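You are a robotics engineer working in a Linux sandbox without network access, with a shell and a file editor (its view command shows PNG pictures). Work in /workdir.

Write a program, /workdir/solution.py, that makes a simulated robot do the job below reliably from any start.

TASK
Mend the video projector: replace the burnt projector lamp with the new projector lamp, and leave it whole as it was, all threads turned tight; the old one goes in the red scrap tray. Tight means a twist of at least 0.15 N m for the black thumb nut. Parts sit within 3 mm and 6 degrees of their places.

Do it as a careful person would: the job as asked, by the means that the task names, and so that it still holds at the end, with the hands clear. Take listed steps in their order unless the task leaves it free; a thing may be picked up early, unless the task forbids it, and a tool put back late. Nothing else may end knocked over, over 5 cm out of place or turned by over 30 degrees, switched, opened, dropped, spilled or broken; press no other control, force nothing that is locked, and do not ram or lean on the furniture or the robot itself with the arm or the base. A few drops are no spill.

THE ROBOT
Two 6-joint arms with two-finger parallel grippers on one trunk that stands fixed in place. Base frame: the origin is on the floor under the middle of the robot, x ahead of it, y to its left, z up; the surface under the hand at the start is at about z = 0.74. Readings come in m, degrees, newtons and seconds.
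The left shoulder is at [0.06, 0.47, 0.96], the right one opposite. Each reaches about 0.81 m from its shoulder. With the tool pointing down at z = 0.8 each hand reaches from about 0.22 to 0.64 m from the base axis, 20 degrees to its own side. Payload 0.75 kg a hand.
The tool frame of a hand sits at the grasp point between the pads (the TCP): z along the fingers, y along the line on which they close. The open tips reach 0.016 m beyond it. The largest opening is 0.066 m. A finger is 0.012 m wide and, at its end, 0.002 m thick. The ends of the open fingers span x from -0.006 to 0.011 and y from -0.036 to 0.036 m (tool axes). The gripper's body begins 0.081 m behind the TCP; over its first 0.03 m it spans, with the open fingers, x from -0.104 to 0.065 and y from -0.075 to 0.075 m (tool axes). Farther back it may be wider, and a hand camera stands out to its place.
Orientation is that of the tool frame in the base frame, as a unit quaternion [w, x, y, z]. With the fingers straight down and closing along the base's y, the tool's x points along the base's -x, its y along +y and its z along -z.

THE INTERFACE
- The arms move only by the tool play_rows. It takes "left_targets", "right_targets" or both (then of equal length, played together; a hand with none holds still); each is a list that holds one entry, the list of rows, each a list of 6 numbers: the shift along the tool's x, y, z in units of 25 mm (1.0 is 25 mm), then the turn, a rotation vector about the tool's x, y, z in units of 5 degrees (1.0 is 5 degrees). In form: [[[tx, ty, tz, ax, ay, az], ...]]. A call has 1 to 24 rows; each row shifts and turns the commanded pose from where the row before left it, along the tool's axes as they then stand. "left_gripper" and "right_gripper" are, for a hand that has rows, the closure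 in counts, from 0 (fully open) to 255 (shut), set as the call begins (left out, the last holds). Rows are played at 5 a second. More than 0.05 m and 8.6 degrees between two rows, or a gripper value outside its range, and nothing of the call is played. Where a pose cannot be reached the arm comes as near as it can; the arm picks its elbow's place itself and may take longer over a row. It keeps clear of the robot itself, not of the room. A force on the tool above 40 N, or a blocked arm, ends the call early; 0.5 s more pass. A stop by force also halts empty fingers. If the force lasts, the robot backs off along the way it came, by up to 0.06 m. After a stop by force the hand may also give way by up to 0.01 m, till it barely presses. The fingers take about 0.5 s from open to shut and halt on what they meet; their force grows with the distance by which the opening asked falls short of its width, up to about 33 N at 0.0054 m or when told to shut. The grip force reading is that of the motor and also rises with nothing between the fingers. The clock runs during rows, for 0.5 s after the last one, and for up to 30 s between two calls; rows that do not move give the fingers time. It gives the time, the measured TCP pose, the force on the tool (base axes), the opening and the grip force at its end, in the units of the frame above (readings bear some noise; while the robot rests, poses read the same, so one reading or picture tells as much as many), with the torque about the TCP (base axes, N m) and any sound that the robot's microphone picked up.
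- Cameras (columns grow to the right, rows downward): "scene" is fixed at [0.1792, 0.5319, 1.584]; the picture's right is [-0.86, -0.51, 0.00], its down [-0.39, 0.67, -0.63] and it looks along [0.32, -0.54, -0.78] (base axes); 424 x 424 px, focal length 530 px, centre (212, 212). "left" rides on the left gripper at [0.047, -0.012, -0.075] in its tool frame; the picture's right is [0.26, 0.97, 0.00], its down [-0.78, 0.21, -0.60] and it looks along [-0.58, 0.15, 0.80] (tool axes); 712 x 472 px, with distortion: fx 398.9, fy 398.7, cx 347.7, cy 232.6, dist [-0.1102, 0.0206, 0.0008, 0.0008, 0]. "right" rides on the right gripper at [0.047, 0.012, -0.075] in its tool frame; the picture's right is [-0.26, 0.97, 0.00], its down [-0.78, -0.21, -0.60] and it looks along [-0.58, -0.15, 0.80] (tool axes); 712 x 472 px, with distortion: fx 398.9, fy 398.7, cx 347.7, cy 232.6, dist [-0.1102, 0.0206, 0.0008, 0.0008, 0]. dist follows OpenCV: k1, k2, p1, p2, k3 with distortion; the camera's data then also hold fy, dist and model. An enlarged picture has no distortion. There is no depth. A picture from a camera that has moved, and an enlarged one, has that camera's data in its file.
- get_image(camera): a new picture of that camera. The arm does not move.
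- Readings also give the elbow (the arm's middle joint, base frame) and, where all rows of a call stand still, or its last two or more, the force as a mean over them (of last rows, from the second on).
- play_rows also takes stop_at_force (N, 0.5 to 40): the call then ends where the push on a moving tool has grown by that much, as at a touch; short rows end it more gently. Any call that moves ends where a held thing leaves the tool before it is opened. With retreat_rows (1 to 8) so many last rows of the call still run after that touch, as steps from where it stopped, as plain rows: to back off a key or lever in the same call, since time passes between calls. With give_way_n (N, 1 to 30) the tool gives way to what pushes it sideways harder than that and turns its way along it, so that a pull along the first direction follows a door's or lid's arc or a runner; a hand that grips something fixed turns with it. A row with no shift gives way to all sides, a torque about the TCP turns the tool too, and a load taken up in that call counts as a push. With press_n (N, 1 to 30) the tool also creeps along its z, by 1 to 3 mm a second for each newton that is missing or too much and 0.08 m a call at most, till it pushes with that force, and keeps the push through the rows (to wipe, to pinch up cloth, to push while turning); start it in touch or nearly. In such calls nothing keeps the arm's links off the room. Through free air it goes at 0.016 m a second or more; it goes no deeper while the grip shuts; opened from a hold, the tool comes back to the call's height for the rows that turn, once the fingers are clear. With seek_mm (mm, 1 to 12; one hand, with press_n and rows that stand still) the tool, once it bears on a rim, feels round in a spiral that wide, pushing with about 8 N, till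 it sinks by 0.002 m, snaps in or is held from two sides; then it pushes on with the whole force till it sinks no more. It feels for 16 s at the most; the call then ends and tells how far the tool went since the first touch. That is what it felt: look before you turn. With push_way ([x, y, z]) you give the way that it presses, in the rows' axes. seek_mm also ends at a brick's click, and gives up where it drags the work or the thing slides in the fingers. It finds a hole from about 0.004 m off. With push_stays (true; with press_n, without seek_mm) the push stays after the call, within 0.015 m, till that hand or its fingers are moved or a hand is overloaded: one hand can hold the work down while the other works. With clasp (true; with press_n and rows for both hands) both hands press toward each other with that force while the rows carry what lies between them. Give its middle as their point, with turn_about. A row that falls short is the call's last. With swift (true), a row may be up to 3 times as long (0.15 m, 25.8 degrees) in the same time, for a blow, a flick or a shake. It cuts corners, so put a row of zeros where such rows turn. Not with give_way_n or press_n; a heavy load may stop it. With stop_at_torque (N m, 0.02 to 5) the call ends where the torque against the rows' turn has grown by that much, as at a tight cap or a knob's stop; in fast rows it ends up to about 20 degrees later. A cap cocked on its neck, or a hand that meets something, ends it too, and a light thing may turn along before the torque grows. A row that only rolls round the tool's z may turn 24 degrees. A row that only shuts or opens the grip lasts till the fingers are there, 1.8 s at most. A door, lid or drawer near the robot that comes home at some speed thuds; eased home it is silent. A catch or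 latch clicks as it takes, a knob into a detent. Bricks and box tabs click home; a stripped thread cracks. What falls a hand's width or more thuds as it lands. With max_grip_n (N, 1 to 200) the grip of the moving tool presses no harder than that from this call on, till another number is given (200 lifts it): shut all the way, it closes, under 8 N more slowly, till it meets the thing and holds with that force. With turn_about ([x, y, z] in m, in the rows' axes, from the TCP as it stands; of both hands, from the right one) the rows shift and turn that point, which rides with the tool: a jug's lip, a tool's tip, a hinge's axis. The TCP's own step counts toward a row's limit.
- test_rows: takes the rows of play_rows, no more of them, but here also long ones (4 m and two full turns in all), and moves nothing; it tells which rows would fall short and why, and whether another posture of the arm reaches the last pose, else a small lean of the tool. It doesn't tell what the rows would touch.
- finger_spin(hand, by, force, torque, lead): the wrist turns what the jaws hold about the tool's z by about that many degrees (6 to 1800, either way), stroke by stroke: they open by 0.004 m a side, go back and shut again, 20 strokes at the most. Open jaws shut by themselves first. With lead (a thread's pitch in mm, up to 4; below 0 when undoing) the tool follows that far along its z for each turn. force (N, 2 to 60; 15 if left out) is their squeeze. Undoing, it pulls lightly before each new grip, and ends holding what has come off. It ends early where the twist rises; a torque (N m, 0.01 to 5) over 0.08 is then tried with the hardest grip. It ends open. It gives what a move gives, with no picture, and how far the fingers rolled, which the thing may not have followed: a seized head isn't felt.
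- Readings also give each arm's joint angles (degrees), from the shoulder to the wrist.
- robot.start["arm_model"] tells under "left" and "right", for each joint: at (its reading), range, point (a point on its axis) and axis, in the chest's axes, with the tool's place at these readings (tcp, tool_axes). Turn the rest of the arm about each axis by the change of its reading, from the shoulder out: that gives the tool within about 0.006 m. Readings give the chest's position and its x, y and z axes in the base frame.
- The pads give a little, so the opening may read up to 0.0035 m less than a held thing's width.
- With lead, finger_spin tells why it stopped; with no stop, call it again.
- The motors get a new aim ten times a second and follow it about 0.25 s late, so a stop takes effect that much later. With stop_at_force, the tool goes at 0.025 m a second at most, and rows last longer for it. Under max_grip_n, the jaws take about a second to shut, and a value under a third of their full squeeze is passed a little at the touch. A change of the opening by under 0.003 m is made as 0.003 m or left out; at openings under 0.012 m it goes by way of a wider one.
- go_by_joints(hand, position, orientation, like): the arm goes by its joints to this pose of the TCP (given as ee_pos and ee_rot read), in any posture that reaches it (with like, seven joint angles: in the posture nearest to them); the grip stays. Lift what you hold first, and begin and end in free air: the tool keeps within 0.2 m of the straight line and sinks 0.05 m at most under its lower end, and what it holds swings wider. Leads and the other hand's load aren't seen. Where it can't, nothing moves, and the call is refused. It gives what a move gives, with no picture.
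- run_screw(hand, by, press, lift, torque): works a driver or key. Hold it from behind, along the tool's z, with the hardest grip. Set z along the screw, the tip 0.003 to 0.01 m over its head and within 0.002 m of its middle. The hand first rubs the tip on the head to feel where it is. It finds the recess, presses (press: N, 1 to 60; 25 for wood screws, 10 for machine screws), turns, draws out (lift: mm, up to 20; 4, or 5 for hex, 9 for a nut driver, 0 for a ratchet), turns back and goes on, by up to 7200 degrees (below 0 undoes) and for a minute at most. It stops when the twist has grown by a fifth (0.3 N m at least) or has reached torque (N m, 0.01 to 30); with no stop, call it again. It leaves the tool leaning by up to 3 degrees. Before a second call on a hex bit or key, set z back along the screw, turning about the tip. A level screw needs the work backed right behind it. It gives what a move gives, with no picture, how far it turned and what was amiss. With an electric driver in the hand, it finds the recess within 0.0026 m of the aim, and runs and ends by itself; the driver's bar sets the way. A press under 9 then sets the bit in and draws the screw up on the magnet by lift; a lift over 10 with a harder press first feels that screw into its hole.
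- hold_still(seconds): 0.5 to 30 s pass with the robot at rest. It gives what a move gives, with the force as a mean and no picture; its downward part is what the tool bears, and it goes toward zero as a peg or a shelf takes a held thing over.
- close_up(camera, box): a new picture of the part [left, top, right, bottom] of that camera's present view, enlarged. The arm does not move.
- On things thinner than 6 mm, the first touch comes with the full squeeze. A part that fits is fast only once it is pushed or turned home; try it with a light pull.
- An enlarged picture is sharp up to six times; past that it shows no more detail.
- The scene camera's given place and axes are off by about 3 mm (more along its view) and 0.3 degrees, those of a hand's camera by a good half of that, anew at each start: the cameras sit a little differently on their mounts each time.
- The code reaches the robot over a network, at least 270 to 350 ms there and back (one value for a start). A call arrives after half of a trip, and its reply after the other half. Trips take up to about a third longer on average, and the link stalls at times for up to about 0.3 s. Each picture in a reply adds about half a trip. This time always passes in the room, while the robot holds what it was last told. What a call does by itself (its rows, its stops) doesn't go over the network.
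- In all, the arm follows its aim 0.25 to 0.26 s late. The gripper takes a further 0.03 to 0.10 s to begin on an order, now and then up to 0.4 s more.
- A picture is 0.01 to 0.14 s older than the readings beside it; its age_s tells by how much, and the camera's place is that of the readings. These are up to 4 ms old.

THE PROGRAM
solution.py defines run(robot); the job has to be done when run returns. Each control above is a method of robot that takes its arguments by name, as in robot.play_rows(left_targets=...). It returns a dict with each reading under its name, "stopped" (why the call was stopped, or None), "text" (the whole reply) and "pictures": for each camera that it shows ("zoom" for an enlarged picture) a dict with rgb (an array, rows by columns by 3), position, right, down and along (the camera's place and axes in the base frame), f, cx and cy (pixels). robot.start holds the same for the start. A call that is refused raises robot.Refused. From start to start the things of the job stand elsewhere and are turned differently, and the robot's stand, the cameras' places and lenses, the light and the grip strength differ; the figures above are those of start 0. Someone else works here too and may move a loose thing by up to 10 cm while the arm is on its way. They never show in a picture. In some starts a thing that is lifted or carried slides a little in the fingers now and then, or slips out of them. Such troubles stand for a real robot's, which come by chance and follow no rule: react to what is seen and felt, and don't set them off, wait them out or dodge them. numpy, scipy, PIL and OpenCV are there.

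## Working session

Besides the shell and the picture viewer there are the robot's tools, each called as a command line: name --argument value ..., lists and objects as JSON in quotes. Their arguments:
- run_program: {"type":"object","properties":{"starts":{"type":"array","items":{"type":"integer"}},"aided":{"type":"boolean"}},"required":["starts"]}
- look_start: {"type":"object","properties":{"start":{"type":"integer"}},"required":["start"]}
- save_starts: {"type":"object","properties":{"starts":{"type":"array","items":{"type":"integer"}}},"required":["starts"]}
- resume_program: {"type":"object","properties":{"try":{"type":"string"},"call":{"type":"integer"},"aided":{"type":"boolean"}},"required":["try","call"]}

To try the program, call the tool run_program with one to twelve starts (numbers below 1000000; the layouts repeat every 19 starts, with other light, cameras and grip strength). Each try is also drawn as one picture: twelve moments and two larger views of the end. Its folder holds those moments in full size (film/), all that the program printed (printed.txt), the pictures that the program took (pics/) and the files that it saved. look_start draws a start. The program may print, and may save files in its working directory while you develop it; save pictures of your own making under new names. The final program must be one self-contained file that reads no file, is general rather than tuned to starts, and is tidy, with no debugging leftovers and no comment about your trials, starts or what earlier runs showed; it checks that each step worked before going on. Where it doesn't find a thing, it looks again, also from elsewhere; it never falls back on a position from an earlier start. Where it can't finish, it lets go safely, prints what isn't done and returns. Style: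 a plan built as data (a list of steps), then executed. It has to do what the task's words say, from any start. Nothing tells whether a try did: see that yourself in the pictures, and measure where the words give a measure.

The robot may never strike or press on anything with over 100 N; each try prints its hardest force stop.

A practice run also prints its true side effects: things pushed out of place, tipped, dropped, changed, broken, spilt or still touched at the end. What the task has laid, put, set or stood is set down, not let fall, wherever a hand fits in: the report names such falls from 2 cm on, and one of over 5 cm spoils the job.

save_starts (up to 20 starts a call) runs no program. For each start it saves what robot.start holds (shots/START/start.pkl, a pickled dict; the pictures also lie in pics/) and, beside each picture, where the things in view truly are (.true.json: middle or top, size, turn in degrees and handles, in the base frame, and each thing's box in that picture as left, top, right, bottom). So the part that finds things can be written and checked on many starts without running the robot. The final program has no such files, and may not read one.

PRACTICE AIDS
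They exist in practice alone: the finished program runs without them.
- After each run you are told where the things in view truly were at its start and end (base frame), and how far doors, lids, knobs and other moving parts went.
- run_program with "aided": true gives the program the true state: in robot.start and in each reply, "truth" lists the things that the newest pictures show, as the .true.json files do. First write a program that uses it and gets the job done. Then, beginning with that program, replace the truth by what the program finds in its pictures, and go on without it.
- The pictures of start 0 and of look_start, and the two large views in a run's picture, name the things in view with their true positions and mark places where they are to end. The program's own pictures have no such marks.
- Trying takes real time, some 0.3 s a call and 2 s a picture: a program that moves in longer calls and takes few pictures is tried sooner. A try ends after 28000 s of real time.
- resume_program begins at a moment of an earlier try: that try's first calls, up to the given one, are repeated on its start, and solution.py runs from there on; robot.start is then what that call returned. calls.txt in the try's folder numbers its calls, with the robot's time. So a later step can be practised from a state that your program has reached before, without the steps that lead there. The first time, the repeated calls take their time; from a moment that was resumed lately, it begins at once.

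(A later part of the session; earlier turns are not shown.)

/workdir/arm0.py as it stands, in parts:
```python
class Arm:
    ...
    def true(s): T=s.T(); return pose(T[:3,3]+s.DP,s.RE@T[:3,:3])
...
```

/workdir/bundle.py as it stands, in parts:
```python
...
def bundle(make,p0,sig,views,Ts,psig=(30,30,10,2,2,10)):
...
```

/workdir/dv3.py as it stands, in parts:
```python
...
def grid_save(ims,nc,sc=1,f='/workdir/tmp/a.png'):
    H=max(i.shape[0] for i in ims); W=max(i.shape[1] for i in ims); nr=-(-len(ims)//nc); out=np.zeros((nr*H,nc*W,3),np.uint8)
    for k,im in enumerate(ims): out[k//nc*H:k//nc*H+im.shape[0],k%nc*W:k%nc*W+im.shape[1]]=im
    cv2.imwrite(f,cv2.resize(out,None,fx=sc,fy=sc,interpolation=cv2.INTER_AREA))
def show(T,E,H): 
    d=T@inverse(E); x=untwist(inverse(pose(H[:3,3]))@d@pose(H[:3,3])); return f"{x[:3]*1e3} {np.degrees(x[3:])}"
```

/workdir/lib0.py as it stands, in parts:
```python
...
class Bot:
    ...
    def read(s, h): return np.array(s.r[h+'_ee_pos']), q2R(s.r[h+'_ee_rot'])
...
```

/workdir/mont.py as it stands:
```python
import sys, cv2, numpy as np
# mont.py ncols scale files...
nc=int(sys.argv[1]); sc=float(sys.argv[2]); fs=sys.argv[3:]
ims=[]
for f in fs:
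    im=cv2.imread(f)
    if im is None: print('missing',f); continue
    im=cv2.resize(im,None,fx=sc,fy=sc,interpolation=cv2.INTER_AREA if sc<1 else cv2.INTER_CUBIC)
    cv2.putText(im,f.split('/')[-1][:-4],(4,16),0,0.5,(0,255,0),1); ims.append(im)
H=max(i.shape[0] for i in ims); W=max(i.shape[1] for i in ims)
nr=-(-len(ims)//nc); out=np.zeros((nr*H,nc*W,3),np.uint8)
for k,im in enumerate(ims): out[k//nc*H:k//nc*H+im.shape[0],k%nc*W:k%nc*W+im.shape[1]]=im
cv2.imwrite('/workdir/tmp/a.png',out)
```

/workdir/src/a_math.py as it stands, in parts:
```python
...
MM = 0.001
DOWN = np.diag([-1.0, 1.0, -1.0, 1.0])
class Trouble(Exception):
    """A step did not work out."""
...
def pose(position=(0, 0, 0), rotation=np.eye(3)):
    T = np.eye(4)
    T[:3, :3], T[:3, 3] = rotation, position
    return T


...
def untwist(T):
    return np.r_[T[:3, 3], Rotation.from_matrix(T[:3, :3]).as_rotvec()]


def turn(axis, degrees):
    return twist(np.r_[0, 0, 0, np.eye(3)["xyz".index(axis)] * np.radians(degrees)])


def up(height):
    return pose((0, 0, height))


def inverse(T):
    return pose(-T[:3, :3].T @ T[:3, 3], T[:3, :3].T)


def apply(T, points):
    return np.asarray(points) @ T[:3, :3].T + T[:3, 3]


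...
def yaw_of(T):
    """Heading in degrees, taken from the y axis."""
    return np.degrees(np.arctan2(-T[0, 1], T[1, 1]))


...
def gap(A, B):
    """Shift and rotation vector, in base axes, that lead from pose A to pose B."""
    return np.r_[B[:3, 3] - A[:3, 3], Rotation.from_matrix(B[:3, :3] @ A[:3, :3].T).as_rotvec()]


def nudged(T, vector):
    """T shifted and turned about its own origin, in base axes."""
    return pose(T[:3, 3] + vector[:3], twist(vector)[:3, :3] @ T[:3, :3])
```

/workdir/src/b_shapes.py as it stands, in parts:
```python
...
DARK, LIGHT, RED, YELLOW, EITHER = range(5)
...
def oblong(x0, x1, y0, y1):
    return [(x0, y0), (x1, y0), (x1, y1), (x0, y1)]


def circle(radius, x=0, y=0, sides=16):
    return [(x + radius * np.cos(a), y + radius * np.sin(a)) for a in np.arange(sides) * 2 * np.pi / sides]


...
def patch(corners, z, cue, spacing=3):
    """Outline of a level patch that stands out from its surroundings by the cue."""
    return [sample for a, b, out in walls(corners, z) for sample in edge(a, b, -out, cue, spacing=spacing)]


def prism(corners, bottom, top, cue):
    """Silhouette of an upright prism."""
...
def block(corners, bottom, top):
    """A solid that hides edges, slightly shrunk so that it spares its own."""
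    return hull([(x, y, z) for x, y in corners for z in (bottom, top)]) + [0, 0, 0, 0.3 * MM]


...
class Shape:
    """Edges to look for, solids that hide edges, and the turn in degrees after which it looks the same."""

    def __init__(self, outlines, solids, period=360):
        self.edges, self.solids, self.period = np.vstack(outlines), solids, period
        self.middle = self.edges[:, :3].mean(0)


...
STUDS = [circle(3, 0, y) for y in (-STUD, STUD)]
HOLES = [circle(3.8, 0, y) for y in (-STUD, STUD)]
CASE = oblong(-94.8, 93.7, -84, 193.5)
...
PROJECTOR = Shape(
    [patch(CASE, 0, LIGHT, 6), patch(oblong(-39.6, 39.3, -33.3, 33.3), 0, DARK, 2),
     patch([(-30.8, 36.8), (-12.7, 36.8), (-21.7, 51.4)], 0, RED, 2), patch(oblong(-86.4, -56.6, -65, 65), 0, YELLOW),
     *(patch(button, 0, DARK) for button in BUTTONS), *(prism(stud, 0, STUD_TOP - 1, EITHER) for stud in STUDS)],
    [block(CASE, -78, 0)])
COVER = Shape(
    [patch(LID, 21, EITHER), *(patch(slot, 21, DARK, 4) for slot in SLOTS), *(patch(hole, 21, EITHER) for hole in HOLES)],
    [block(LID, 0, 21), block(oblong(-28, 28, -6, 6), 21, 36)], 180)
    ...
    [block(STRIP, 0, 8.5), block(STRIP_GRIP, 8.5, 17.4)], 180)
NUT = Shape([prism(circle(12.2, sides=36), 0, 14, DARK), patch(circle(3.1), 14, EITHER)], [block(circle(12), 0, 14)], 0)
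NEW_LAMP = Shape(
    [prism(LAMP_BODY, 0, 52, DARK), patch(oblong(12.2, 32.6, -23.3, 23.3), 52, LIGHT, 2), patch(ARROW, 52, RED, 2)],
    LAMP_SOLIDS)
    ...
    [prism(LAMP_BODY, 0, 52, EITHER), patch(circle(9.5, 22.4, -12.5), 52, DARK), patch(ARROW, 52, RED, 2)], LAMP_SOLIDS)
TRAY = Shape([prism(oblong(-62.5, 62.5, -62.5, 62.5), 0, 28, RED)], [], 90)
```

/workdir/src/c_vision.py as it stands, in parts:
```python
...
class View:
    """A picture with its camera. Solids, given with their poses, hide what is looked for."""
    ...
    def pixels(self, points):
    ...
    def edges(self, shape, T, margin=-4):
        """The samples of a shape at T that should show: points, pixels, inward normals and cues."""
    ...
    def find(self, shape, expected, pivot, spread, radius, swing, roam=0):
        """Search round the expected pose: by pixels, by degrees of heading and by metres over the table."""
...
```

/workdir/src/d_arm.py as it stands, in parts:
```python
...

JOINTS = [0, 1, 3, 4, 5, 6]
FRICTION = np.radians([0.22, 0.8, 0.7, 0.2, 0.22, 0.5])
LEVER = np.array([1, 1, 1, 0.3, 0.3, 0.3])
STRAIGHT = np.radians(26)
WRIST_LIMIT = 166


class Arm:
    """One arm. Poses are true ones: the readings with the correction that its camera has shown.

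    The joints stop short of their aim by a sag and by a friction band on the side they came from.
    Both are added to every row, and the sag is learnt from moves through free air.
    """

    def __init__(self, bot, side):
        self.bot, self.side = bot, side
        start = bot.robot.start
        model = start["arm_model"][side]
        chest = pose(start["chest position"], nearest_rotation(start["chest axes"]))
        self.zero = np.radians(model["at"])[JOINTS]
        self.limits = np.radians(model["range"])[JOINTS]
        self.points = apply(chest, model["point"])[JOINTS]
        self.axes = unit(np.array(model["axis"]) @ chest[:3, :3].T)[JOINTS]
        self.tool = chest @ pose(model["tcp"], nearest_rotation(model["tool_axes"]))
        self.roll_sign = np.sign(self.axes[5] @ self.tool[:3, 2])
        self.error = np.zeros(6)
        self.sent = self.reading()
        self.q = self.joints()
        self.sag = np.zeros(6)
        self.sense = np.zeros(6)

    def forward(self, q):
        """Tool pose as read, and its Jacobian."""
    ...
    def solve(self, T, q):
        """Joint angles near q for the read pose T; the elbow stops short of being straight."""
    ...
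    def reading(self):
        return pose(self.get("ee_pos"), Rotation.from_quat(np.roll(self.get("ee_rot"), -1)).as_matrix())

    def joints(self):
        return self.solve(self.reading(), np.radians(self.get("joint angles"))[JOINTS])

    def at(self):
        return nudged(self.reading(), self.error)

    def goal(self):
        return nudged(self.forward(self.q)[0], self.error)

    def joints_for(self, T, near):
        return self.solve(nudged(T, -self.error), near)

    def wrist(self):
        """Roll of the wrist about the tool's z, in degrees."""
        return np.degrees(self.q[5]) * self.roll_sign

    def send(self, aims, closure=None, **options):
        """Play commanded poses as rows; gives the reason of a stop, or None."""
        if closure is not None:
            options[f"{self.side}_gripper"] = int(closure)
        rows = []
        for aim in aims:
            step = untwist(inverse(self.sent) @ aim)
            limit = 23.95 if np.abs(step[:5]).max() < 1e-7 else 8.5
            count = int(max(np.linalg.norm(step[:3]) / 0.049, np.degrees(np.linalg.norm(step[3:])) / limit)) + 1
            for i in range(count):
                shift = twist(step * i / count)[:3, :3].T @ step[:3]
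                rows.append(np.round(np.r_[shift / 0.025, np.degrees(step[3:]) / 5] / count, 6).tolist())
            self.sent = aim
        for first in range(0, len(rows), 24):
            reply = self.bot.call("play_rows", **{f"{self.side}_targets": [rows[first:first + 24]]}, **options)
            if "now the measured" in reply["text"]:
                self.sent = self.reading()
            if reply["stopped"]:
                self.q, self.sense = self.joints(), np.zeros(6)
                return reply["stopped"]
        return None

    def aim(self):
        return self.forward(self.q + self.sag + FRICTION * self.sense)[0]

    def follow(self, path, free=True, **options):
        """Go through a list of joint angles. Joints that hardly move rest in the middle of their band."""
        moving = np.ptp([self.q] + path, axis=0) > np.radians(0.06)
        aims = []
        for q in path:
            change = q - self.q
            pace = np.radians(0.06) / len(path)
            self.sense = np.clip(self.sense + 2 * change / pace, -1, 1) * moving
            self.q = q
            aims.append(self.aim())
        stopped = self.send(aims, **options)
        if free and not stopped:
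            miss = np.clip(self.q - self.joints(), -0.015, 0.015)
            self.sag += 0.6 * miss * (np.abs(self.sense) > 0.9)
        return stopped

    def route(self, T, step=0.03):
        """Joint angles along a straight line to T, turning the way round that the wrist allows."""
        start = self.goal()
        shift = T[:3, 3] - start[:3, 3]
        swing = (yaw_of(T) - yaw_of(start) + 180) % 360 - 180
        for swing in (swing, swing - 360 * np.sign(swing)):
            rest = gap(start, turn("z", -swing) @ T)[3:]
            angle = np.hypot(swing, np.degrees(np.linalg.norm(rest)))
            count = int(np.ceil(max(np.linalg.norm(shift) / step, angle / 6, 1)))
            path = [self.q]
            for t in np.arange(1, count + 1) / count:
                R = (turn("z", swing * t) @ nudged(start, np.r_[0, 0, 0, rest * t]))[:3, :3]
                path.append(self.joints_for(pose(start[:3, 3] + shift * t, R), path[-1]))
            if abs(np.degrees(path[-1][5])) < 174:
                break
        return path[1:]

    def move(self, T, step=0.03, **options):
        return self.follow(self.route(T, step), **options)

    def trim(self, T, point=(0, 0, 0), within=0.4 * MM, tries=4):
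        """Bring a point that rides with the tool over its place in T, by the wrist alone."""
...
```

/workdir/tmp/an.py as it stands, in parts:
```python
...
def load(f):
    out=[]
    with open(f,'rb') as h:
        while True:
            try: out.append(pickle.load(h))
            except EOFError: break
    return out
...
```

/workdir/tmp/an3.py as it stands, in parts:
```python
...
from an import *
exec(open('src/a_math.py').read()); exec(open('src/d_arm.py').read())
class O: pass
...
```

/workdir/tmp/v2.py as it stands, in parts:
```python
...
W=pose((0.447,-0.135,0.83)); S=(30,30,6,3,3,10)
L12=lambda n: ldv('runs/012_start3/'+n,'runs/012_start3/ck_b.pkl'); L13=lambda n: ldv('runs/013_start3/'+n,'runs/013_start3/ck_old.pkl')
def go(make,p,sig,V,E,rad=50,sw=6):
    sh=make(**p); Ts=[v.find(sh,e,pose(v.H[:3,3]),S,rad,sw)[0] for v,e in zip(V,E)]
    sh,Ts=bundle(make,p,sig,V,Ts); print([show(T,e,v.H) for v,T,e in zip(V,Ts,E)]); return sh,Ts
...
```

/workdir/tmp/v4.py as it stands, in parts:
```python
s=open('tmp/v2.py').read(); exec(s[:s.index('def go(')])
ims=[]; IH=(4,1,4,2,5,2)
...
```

View /workdir/tmp/a.png

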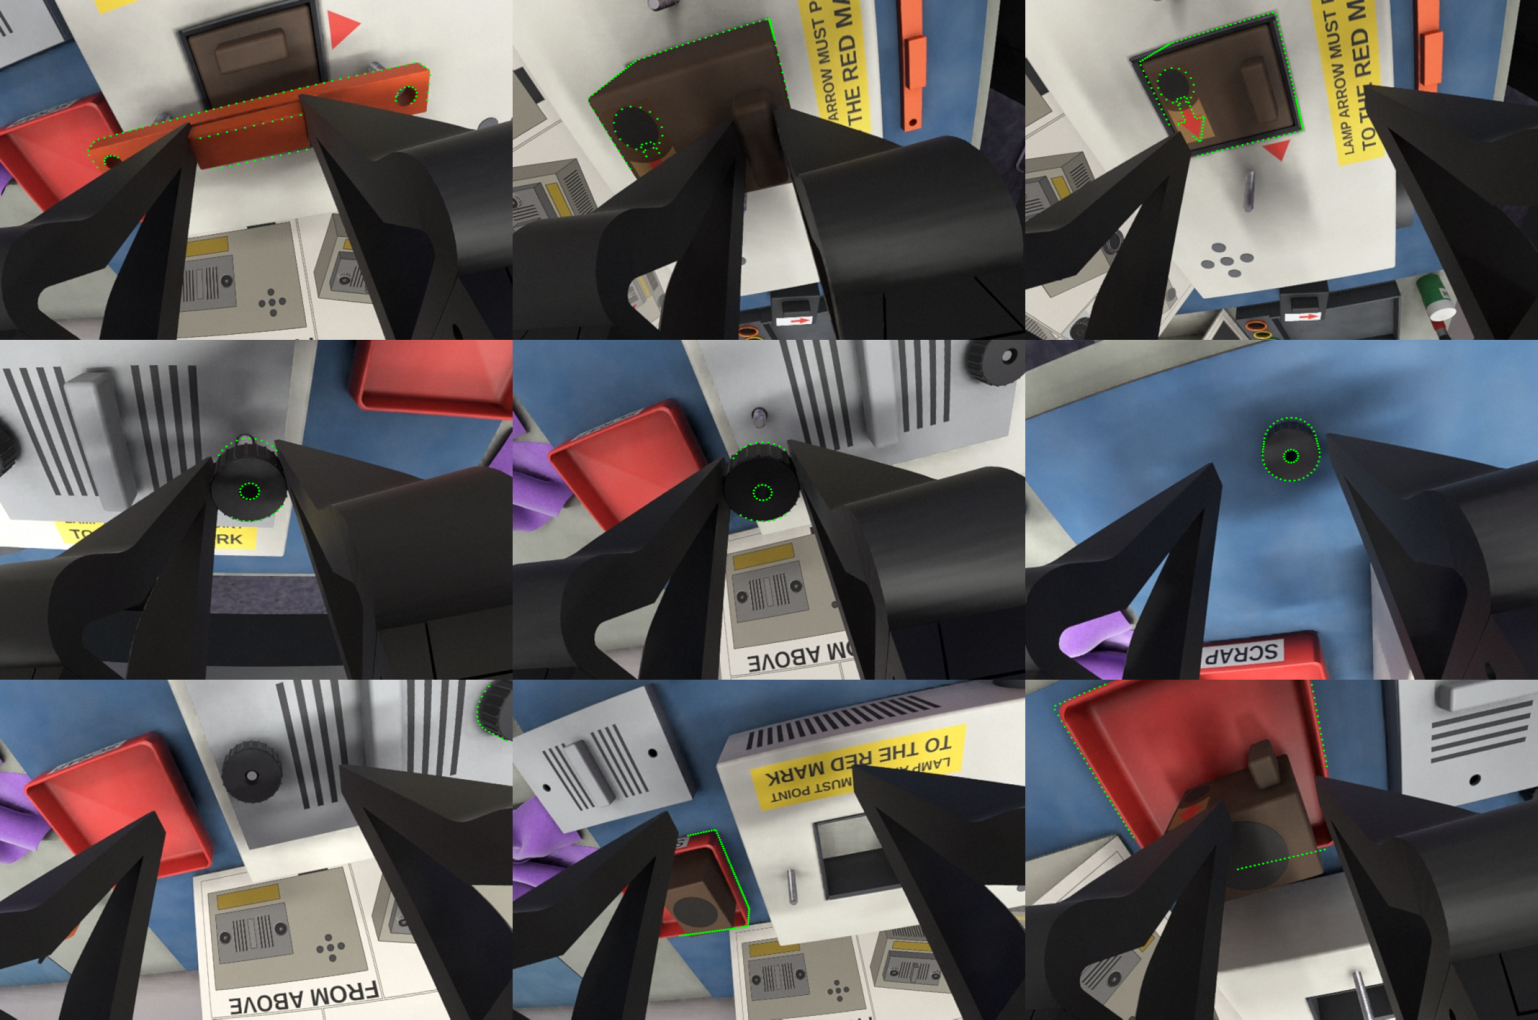

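```bash
cd /workdir && ls runs/011_*/ runs/012_start5 | tr '\n' ' '; cat > tmp/v5.py <<'E'
s=open('tmp/v2.py').read(); exec(s[:s.index('def go(')])
IH=(4,1,4,2,5,2); V=[];Ts=[]
def make(r,h,hr,rb): return Shape([prism(circle(r,sides=36),0,h,DARK),patch(circle(hr),h,DARK)],[])
p=dict(r=12,h=14,hr=3.1,rb=0); sh=make(**p)
for n in ('nheld2','mheld','mheld2'):
    v=L12(n); V.append(v); Ts.append(v.find(sh,v.H@pose((0,0,0.0185))@DOWN,v.H,IH,16,0)[0])
for n in ('putn','putm'):
    v=L12(n); V.append(v); Ts.append(v.find(sh,pose((v.H[0,3],v.H[1,3],0.752)),pose(v.H[:3,3]),(30,30,2,1,1,1),40,0)[0])
for n in ('ns0','ms0'):
    v=L12(n); T=v.find(COVER,W,pose(v.H[:3,3]),S,50,6)[0]; V.append(v); y=np.sign(v.H[1,3]+0.135)*0.056
    E=T@pose((0,y,0.021)); Ts.append(v.find(sh,E,pose(v.H[:3,3]),(30,30,.1,.1,.1,1),20,0)[0]); print(show(Ts[-1],E,E))
sh,T2=bundle(make,p,dict(h=0.3),V,Ts,(5,5,0.7,1,1,1))
ims=[]
for v,T in zip(V,T2):
    u=v.pixels(apply(T,[0,0,0.007])).astype(int); x0,y0=max(u[0]-75,0),max(u[1]-75,0)
    im=cv2.resize(((v.rgb[y0:y0+150,x0:x0+150,::-1]/255)**0.6*255).astype(np.uint8),None,fx=2.5,fy=2.5,interpolation=cv2.INTER_CUBIC)
    for a in v.edges(sh,T)[1]: cv2.circle(im,tuple((((a-[x0,y0]+.5)*2.5-.5)*16).astype(int)),14,(0,255,0),-1,cv2.LINE_AA,4)
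    ims.append(im)
grid_save(ims,4)
def make(a,h): return Shape([patch(oblong(-a,a,-a,a),h,RED)],[],90)
V=[L13('w5'),L13('putold'),L13('w0'),L12('ns0'),L12('b0'),L12('c0')]; E=W@pose((0.05,-0.19,-0.078)); sh=make(61,28)
bundle(make,dict(a=61,h=28),dict(h=.1),V,[v.find(sh,E,pose(v.H[:3,3]),(30,30,2,1,1,10),40,6)[0] for v in V],(30,30,1,.5,.5,5))
E
python3 tmp/v5.py
```

```text
runs/011_start3/: calls.txt film film.png log.txt n0.pkl n0.png n10.pkl n10.png n11.pkl n11.png n12.pkl n12.png n13.pkl n13.png n14.pkl n14.png n15.pkl n15.png n16.pkl n16.png n17.pkl n17.png n18.pkl n18.png n19.pkl n19.png n2.pkl n2.png n20.pkl n20.png n4.pkl n4.png n6.pkl n6.png n8.pkl n8.png ns0.pkl ns0.png ns1.pkl ns1.png ns2.pkl ns2.png ns3.pkl ns3.png pics printed.txt solution.py  runs/011_start8/: calls.txt film film.png log.txt n0.pkl n0.png n2.pkl n2.png n4.pkl n4.png n6.pkl n6.png n8.pkl n8.png ns0.pkl ns0.png ns1.pkl ns1.png ns2.pkl ns2.png ns3.pkl ns3.png pics printed.txt solution.py  runs/012_start5: calls.txt film film.png log.txt n1.pkl n1.png n4.pkl n4.png n5.pkl n5.png nlost.pkl nlost.png ns0.pkl ns0.png pics printed.txt solution.py [ 0.5  -0.15 -0.  ] [ 0. -0. -0.]
[ 0.32 -0.04 -0.  ] [-0. -0. -0.]
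r=12.30(0.07) h=13.40(0.23) hr=3.33(0.04) rb=0.00(3.00)
inl [0.72, 0.69, 0.82, 0.58, 0.67, 0.55, 0.65] med 0.4408155334045082
a=61.17(0.20) h=28.00(0.10)
inl [0.56, 0.7, 0.65, 0.64, 0.63, 0.8] med 0.15357052566878082
```

View /workdir/tmp/a.png

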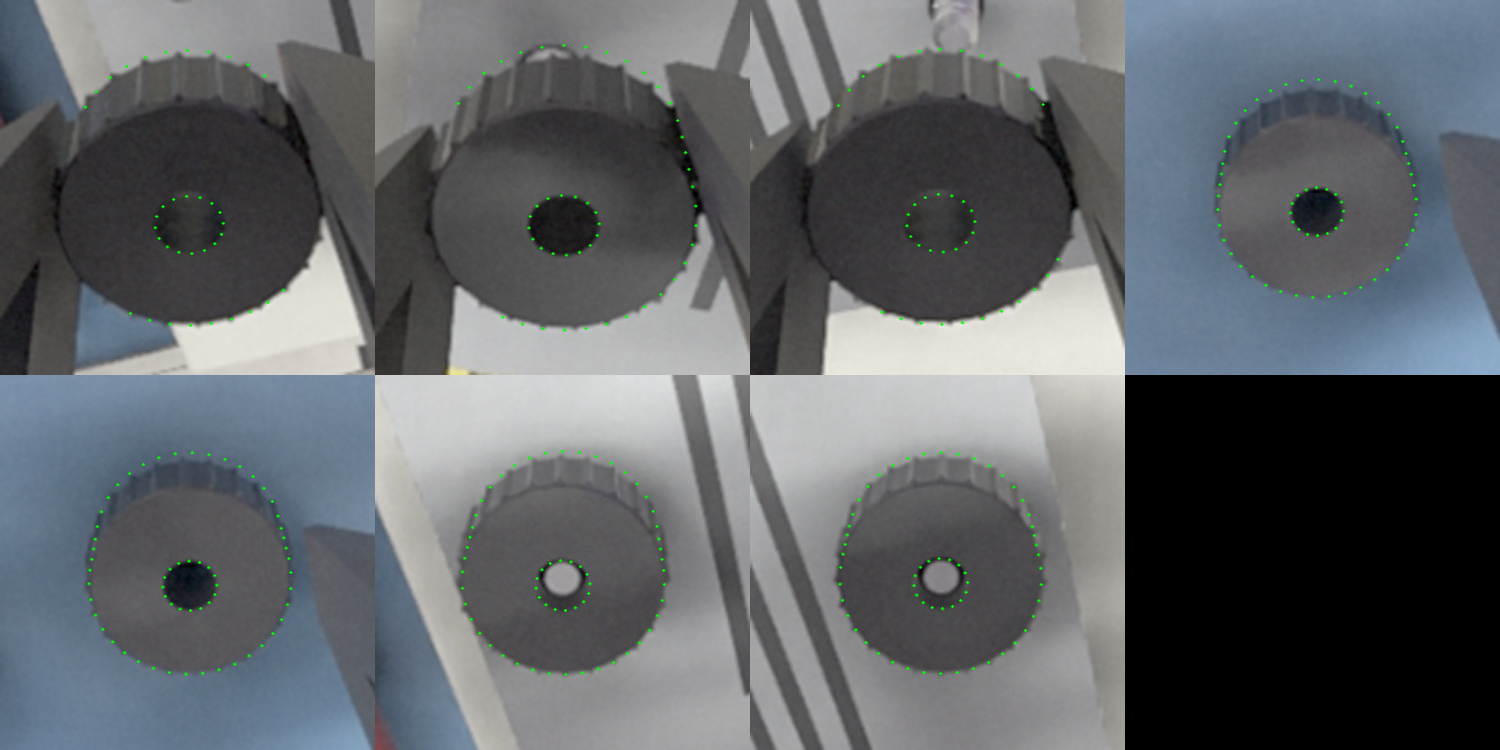

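```bash
cd /workdir && sed -i 's/def make(r,h,hr,rb): return .*/def make(r,h,hr,rb): return Shape([prism(circle(r,sides=48),rb,14,DARK),patch(circle(hr,sides=24),14,DARK)],[])/; s/p=dict(r=12,h=14,hr=3.1,rb=0)/p=dict(r=12,h=14,hr=3.3,rb=3.5)/' tmp/v5.py && sed -i '/^def make(a,h)/,$d' tmp/v5.py && cat >> tmp/v5.py <<'E'
for v,T in zip(V[:3],T2): x=untwist(inverse(v.H)@T@DOWN); print(x[:3]*1e3,np.degrees(x[3:]))
v=View(pickle.load(open('shots/0/start.pkl','rb'))['pictures']['scene'])
E
python3 tmp/v5.py; python3 mont.py 2 1 runs/011_start3/n12.png runs/011_start3/n20.png
```

```text
[-0.18  0.06  0.  ] [ 0. -0. -0.]
[-0.29 -0.35  0.  ] [-0. -0. -0.]
r=12.41(0.05) h=14.00(0.30) hr=3.28(0.03) rb=4.89(0.24)
inl [0.78, 0.9, 0.74, 0.94, 0.94, 0.79, 0.85] med 0.36849316332736287
[-0.77 -0.6  15.  ] [0.16 1.34 0.  ]
[-0.22 -1.86 15.45] [-0.03  2.18  0.02]
[ 1.83 -0.84 15.45] [ 0.14  3.14 -0.  ]
```

```bash
cd /workdir && python3 - <<'E'
s=open('src/b_shapes.py').read()
s=s.replace("NUT = Shape([prism(circle(12.2, sides=36), 0, 14, DARK), patch(circle(3.1), 14, EITHER)], [block(circle(12), 0, 14)], 0)","NUT = Shape([prism(circle(12.1, sides=48), 4, 14, DARK), patch(circle(3.3, sides=20), 14, DARK)], [block(circle(12), 4, 14)], 0)")
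s=s.replace("TRAY = Shape([prism(oblong(-62.5, 62.5, -62.5, 62.5), 0, 28, RED)], [], 90)","TRAY = Shape([patch(oblong(-61.2, 61.2, -61.2, 61.2), 28, RED, 4)], [], 90)")
s=s.replace("HOLES = [circle(3.8, 0, y)","HOLES = [circle(3.7, 0, y)")
open('src/b_shapes.py','w').write(s)
E
cat > tmp/v6.py <<'E'
exec(open('dv3.py').read()); import json
TOP=Shape([PROJECTOR.edges,COVER.edges],[]) 
for s in range(19):
    v=View(pickle.load(open(f'shots/{s}/start.pkl','rb'))['pictures']['scene'])
    tr={t['name']:t for t in json.load(open(f'shots/{s}/pics/000_scene.true.json'))['things'] if 'centre' in t}; out=f'{s:2d}'
    for name,shape,E,sw,roam in (('grey lamp cover',COVER,pose((0.47,-0.03,0.83)),30,0.15),('grey lamp cover',PROJECTOR,pose((0.47,-0.03,0.83)),30,0.15),('new projector lamp',NEW_LAMP,None,180,0.15),('red scrap tray',TRAY,None,45,0.1)):
        if name not in tr: continue
        if E is None: E=W@pose((0.03,0.28,-0.078) if shape is NEW_LAMP else (0.04,-0.2,-0.078))
        t0=time.time(); T,sh,c=v.find(shape,E,E,(100,100,1,.3,.3,30),40,sw,roam); t=tr[name]
        if shape is PROJECTOR: W=T
        out+=f" | {(T[0,3]-t['centre'][0])*1e3:5.0f}{(T[1,3]-t['centre'][1])*1e3:5.0f}{(yaw_of(T)-t['yaw']-90+shape.period/2)%shape.period-shape.period/2:5.0f} {sh:.2f} {c:3d} {time.time()-t0:.1f}"
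    print(out)
E
python3 tmp/v6.py
```

```text
 0 |     0    5    0 0.82 345 0.6 |     0    4    0 0.51 301 0.9 |    -0    4   -0 0.83 175 1.4 |     0    4    4 0.30  37 0.2
 1 |    -3    1    0 0.84 353 0.5 |    -3    0    0 0.57 334 0.7 |    -5    0   -0 0.45 100 1.3 |    -1    4    0 0.39  48 0.1
 2 |    -1   -2   -0 0.80 357 0.4 |    -0   -2   -0 0.55 325 0.7 |   -79  136  159 0.35  44 1.3 |    -1    5   -0 0.40  50 0.2
 3 |    -3   -2    0 0.82 322 0.5 |    -2   -3    0 0.52 308 0.6 |    62   57   21 0.35  76 1.3 |    -4    1   -1 0.48  60 0.1
 4 |    -4    1   -0 0.77 302 0.5 |    -4   -0    0 0.50 293 0.6 |    -4    0    1 0.65 143 1.3 |    -4    1   -1 0.40  49 0.1
 5 |     2   16    0 0.38 141 0.5 |    -1    1    0 0.48 283 0.7 |    11  437  128 0.42  88 0.6 |     2    5   -1 0.55  68 0.1
 6 |     2    3    0 0.81 351 0.5 |     2    3   -0 0.37 217 0.7 |   105  106  -39 0.21  44 0.6 |     2   -2    0 0.40  50 0.1
 7 |    -1    7    0 0.79 356 0.4 |    -3    8   -0 0.52 305 0.7 |    -3    9    1 0.53 118 0.6 |     2  172    0 0.40  50 0.1
 8 |     1    5    0 0.78 351 0.4 |     1    5    0 0.46 270 0.7 |    -0    2    1 0.69 152 0.7 |     1   11    0 0.40  49 0.2
 9 |    -2    3    0 0.78 348 0.3 |    -2    3    0 0.52 307 0.6 |    -1    3    0 0.55 122 0.7 |    -1   10   -0 0.45  56 0.2
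10 |    -0    4   -0 0.78 351 0.5 |    -1    4   -0 0.45 262 0.8 |     1    3    1 0.78 173 0.7 |    -0   12    0 0.46  57 0.2
11 |    -0    6   -0 0.74 300 0.5 |    -1    5   -0 0.55 324 0.8 |     1    5    0 0.78 163 1.4 |    -0  -28   -1 0.29  36 0.2
12 |    -2  -91    2 0.23 105 0.3 |    -3  -22    0 0.25 146 0.6 |    -4    7   -1 0.71 150 0.6 |    -2   -1    0 0.48  59 0.2
13 |    -4   -5   -0 0.55 204 0.5 |    -3   -7    0 0.42 247 0.7 |    32  165  -19 0.32  67 0.6 |    -5   -3    1 0.40  50 0.2
14 |     1   -1    0 0.83 372 0.4 |     1   -1    0 0.46 271 0.6 |   121 -120 -125 0.45  99 0.6 |     2    7    1 0.36  45 0.1
15 |    -6   -1    0 0.60 253 0.3 |    -6   -2    0 0.50 296 0.5 |    -8   43  174 0.50 104 0.6 |    -7    1    0 0.45  56 0.1
16 |     1    0   -0 0.77 346 0.3 |     0    0   -0 0.47 273 0.5 |   245  148  -15 0.52  68 0.6 |     1    6    1 0.24  30 0.2
17 |    -2   15   -0 0.58 238 0.3 |    -1   14   -0 0.46 272 0.4 |     0   11    0 0.69 152 1.4 |    -2   -5   -1 0.31  39 0.1
18 |    -3   -6   -0 0.74 313 0.5 |    -3   -7   -0 0.37 220 0.7 |    -2   -8    0 0.78 164 1.3 |    -3  -22   -1 0.30  37 0.2
```

```bash
cd /workdir && python3 - <<'E'
import pickle,cv2,numpy as np
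ims=[pickle.load(open(f'shots/{s}/start.pkl','rb'))['pictures']['scene']['rgb'][:,:,::-1].copy() for s in (2,3,5,6,12,13,14,16)]
cv2.imwrite('tmp/a.png',cv2.resize(np.vstack([np.hstack(ims[:4]),np.hstack(ims[4:])]),None,fx=.85,fy=.85,interpolation=cv2.INTER_AREA))
E
cat > tmp/v5.py <<'E'
s=open('tmp/v2.py').read(); exec(s[:s.index('def go(')])
V=[];Ts=[]
def make(r,hr,rb): return Shape([prism(circle(r,sides=48),rb,14,DARK),patch(circle(hr,sides=24),14,DARK)],[])
p=dict(r=12.1,hr=3.3,rb=4); sh=make(**p)
for f,W in [('runs/012_start3/ns0',W),('runs/012_start3/ms0',W),('runs/012_start5/ns0',pose((.447,.065,.83)))]+[(f'runs/011_start{k}/ns{i}',pose((.447,y,.83))) for k,y in((3,-.135),(8,-.035)) for i in range(4)]:
    v=ldv(f); T,s,c=v.find(COVER,W,pose(v.H[:3,3]),(30,30,8,6,6,10),70,6); y=np.sign(v.H[1,3]-W[1,3])*0.056
    E=T@pose((0,y,0.021)); N,s2,c2=v.find(sh,E,E,(30,30,.1,.1,.1,1),20,0); print(f[5:],round(s,2),c,show(N,E,E)[:20],round(s2,2))
    if s2>0.5: V.append(v); Ts.append(N)
bundle(make,p,{},V,Ts,(5,5,0.1,.1,.1,1))
E
python3 tmp/v5.py
```

```text
012_start3/ns0 0.73 190 [-0.23 -0.1   0.01]  0.41
012_start3/ms0 0.77 258 [-0.26  0.31  0.02]  0.37
012_start5/ns0 0.76 225 [ 0.   -0.05  0.  ]  0.42
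011_start3/ns0 0.75 191 [ 0.04 -0.12  0.  ]  0.37
011_start3/ns1 0.74 245 [-0.1  -0.12  0.01]  0.47
011_start3/ns2 0.69 107 [0.08 0.32 0.  ] [ 0 0.32
011_start3/ns3 0.71 176 [0.07 0.16 0.01] [ 0 0.36
011_start8/ns0 0.65 176 [-0.18  0.3   0.01]  0.31
011_start8/ns1 0.66 229 [-0.11 -0.27  0.  ]  0.31
011_start8/ns2 0.59 96 [ 0.08  0.28 -0.01]  0.41
011_start8/ns3 0.63 129 [0.5  0.28 0.  ] [-0 0.31Traceback (most recent call last):
  File "/workdir/tmp/v5.py", line 9, in <module>
    bundle(make,p,{},V,Ts,(5,5,0.1,.1,.1,1))
    ~~~~~~^^^^^^^^^^^^^^^^^^^^^^^^^^^^^^^^^^
  File "<string>", line 23, in bundle
    return _nx.concatenate(arrs, 0, dtype=dtype, casting=casting)
           ~~~~~~~~~~~~~~~^^^^^^^^^^^^^^^^^^^^^^^^^^^^^^^^^^^^^^^
ValueError: need at least one array to concatenate
```

View /workdir/tmp/a.png

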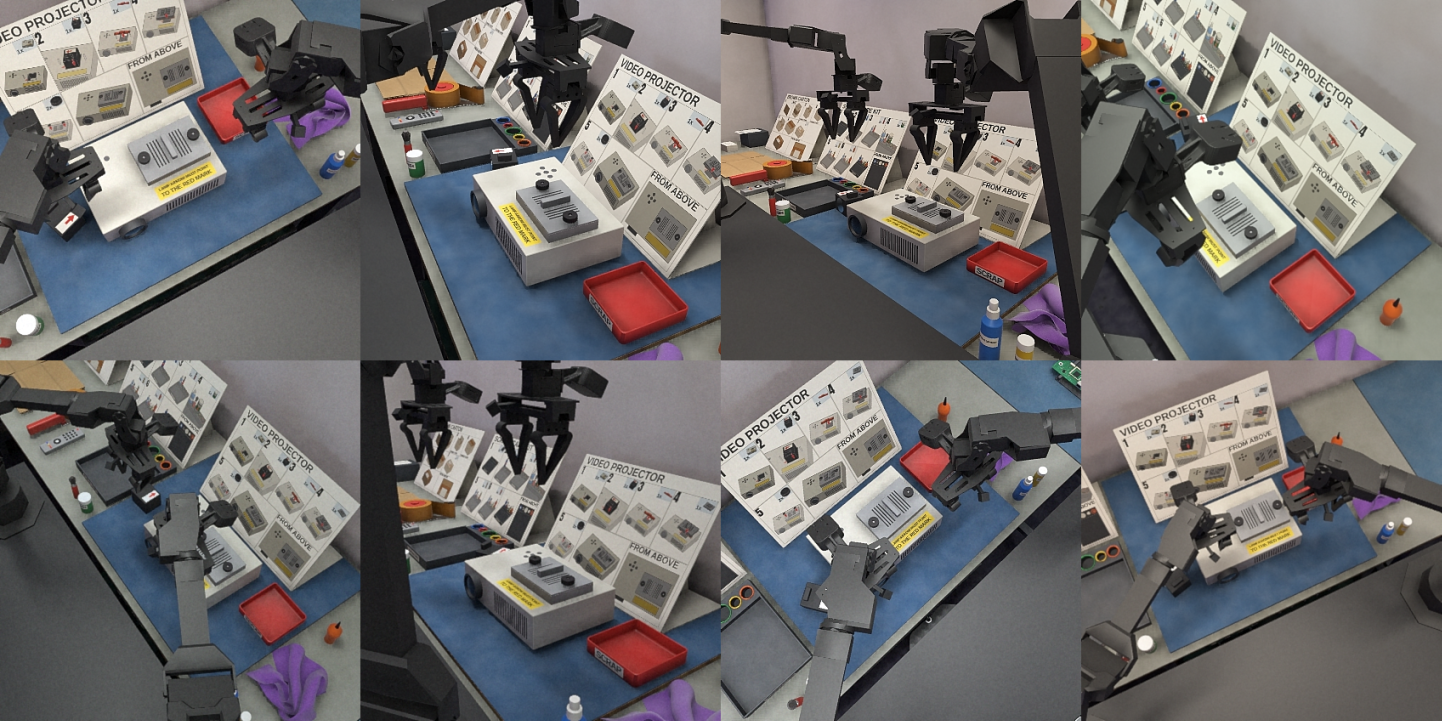

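```bash
cd /workdir && sed -i 's/if s2>0.5/if s2>0.2/; s/; print(f\[5:\].*$//' tmp/v5.py && sed -i 's/,patch(circle(hr,sides=24),14,DARK)\]/]/; s/(5,5,0.1,.1,.1,1))/(5,5,0.03,.1,.1,1))/' tmp/v5.py && python3 tmp/v5.py; sed -i 's/prism(circle(r,sides=48),rb,14,DARK)/prism(circle(r,sides=48),rb,14,DARK),patch(circle(hr,sides=48),14,EITHER)/; s/hr=3.3/hr=12/' tmp/v5.py; python3 tmp/v5.py
```

```text
r=12.67(0.03) hr=3.30(3.00) rb=6.47(0.26)
inl [0.96, 0.88, 0.98, 0.94, 0.94, 0.94, 0.9, 0.94, 0.79, 0.9] med 0.27289663037305956
r=12.59(0.02) hr=12.54(0.02) rb=5.63(0.18)
inl [0.85, 0.88, 0.85, 0.88, 0.8, 0.68, 0.73, 0.83, 0.75, 0.72, 0.75] med 0.2504937007447658
```

```bash
cd /workdir && sed -i 's/^NUT = Shape.*/NUT = Shape([prism(circle(12.6, sides=48), 6, 14, DARK), patch(circle(12.5, sides=24), 14, EITHER)],\n            [block(circle(12), 6, 13.5)], 0)/' src/b_shapes.py && python3 - <<'E'
s=open('src/d_arm.py').read()
head=s[:s.index("    def aim(self):")]
head=head[:head.index('JOINTS = ')]+'''JOINTS = [0, 1, 3, 4, 5, 6]
FRICTION = np.radians([0.2, 0.4, 0.35, 0.15, 0.15, 0.3])
WEIGHTLESS = np.array([1, 0, 0, 0, 0, 1], bool)
LIGHT_JOINTS = np.array([1, 0, 0, 1, 1, 1], bool)
LEVER = np.array([1, 1, 1, 0.3, 0.3, 0.3])
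STRAIGHT = np.radians(26)
WRIST_LIMIT = 163


class Arm:
    """One arm. Its poses are true ones: the readings, put right by what its camera has shown.

    The joints rest short of their aim, so each aim leads the wanted angle by the joint's friction
    and by what the readings have shown to be missing.
    """
'''+head[head.index("\n    def __init__"):]
head=head.replace('''        self.error = np.zeros(6)
        self.sent = self.reading()
        self.q = self.joints()
        self.sag = np.zeros(6)
        self.sense = np.zeros(6)
''','''        self.sent, self.q = self.reading(), self.joints()
        self.home = pose((0.33, np.sign(self.points[0][1]) * 0.42, 1.02)) @ DOWN
        self.error, self.lead, self.sense = np.zeros((3, 6))
        self.sighted, self.aligned, self.load = None, False, None
''').replace("self.q, self.sense = self.joints(), np.zeros(6)","self.q, (self.lead, self.sense) = self.joints(), np.zeros((2, 6))")
head=head.replace("    def wrist(self):",'''    def heading(self, point):
        """Direction of a point from the shoulder, in degrees."""
        x, y = point[:2] - self.points[0][:2]
        return np.degrees(np.arctan2(y, x))

    def strain(self, T):
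        """Degrees by which the pose T takes the joints past their comfortable range, and the wrist's roll."""
        outward = turn("z", self.heading(T[:3, 3]))
        roll = (yaw_of(outward) - yaw_of(T) + 180) % 360 - 180
        q = self.joints_for(T @ turn("z", -roll), self.joints_for(pose(T[:3, 3]) @ outward @ DOWN, self.zero))
        miss = np.linalg.norm(gap(nudged(self.forward(q)[0], self.error), T @ turn("z", -roll)) * LEVER)
        room = np.degrees(np.minimum(q - self.limits[:, 0], self.limits[:, 1] - q)[:5].min())
        return max(38 - np.degrees(q[2]) + miss / MM, 8 - room, abs(roll) - WRIST_LIMIT + 8, 0), roll

    def wrist(self):''')
tail='''    def aim(self):
        return self.forward(self.q + self.lead + FRICTION * self.sense)[0]

    def follow(self, path, rest=0, **options):
        """Go through a list of joint angles."""
        moving = np.ptp([self.q] + path, axis=0) > np.radians(0.3)
        self.lead[moving & WEIGHTLESS] = 0
        aims = []
        for q in path:
            self.sense = np.where(moving, np.sign(q - self.q), self.sense)
            self.q = q
            aims.append(self.aim())
        return self.send(aims + aims[-1:] * rest, **options)

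    def route(self, T, step):
        """Joint angles along a straight line to T, turning the way round that the wrist allows."""
        start = self.goal()
        shift = T[:3, 3] - start[:3, 3]
        short = (yaw_of(T) - yaw_of(start) + 180) % 360 - 180
        for swing in (short, short - 360 * np.sign(short)):
            rest = gap(start, turn("z", -swing) @ T)[3:]
            angle = np.hypot(swing, np.degrees(np.linalg.norm(rest)))
            count = int(np.ceil(max(np.linalg.norm(shift) / step, angle / 7, 1)))
            path = [self.q]
            for t in np.arange(1, count + 1) / count:
                R = (turn("z", swing * t) @ nudged(start, np.r_[0, 0, 0, rest * t]))[:3, :3]
                path.append(self.joints_for(pose(start[:3, 3] + shift * t, R), path[-1]))
            if abs(np.degrees(path[-1][5])) < WRIST_LIMIT + 14:
                break
        return path[1:]

    def move(self, T, step=0.03, **options):
        """Move through free air."""
        stopped = self.follow(self.route(T, step), **options)
        if stopped:
            raise Trouble(f"the {self.side} arm was {stopped}")

    def correct(self, T, point, whole):
        """Lead the joints by what is missing to T: all of them, or the wrist alone for a point's place in plan."""
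        now, q = self.at(), self.joints()
        missing = self.q - q
        if not whole:
            J = self.forward(q)[1]
            J[:3] += np.cross(J[3:].T, now[:3, :3] @ point).T
            miss = np.r_[(apply(T, point) - apply(now, point))[:2], gap(now, T)[5]]
            missing = np.r_[0, 0, 0, np.linalg.solve(J[[0, 1, 5], 3:], miss)]
        self.sense = np.where(LIGHT_JOINTS & (np.abs(missing) > np.radians(0.08)), np.sign(missing), self.sense)
        self.lead = np.clip(self.lead + 0.8 * missing, -0.07, 0.07)

    def settle(self, T, within=1.5 * MM, height=3 * MM, point=np.zeros(3), tries=5):
        """Move to T and correct until a point that rides with the tool is there."""
        if np.abs(gap(self.goal(), T)).max() > 1e-4:
            self.move(T, 0.008, rest=1)
        for _ in range(tries):
            miss, turned = apply(T, point) - apply(self.at(), point), np.degrees(gap(self.at(), T)[3:])
            aside, upright = np.linalg.norm(miss[:2]), abs(miss[2]) < height and np.linalg.norm(turned[:2]) < 1.5
            if upright and aside < within and abs(turned[2]) < within / MM:
                return True
            self.correct(T, point, not upright or aside > 3.5 * MM)
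            self.send([self.aim()] * 2)
        return False

    def sink(self, T, point=np.zeros(3), guided=0.0, beyond=0.0):
        """Lower the tool step by step to T, or beyond, keeping a point over its place while it is higher than
        where something guides it. Gives the height over T at which it came to rest."""
        stalled = 0
        while True:
            height = self.at()[2, 3] - T[2, 3]
            if height < 1.2 * MM - beyond or stalled > 5.5 * MM:
                return height
            if height > guided and not stalled:
                self.correct(T, point, False)
            to_go = height - guided if height > guided - 3 * MM else height
            step = min(max(0.6 * to_go, 3 * MM), 15 * MM, height + beyond + 0.5 * MM)
            if self.follow(self.route(up(-step) @ self.goal(), 3 * MM), rest=1):
                return self.at()[2, 3] - T[2, 3]
            progress = height - (self.at()[2, 3] - T[2, 3])
            stalled = stalled + step - progress if progress < 0.3 * step else 0

    def relax(self):
        """Count the present height as the wanted one, and keep what leads the joints."""
        q = self.joints_for(up(self.at()[2, 3] - self.goal()[2, 3]) @ self.goal(), self.q)
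        self.q = q

    def roll(self, degrees, wait=1, rate=23.9, **options):
        """Turn about the tool's z alone, after some still rows for the fingers."""
        start, count = self.aim(), int(np.ceil(abs(degrees) / rate))
        aims = [start] * wait + [start @ turn("z", degrees * (i + 1) / count) for i in range(count)]
        self.q = self.q + np.r_[np.zeros(5), np.radians(degrees) * self.roll_sign]
        return self.send(aims, **options)

    def fingers(self, closure, rows=4, **options):
        return self.send([self.aim()] * rows, closure, **options)
'''
open('src/d_arm.py','w').write(head+tail)
E
python3 - <<'E'
import pickle,numpy as np
s=pickle.load(open('/workdir/shots/0/start.pkl','rb')); print(s['arm_model']['right']['range'],s['arm_model']['right']['at'])
E
```

```text
[[-175.0, 175.0], [-104.0, 70.0], [0.0, 0.0], [2.0, 178.0], [-175.0, 175.0], [-105.0, 126.0], [-175.0, 175.0]] [50.97, 12.0, 0.0, 75.52, 0.09, 93.81, 50.82]
```

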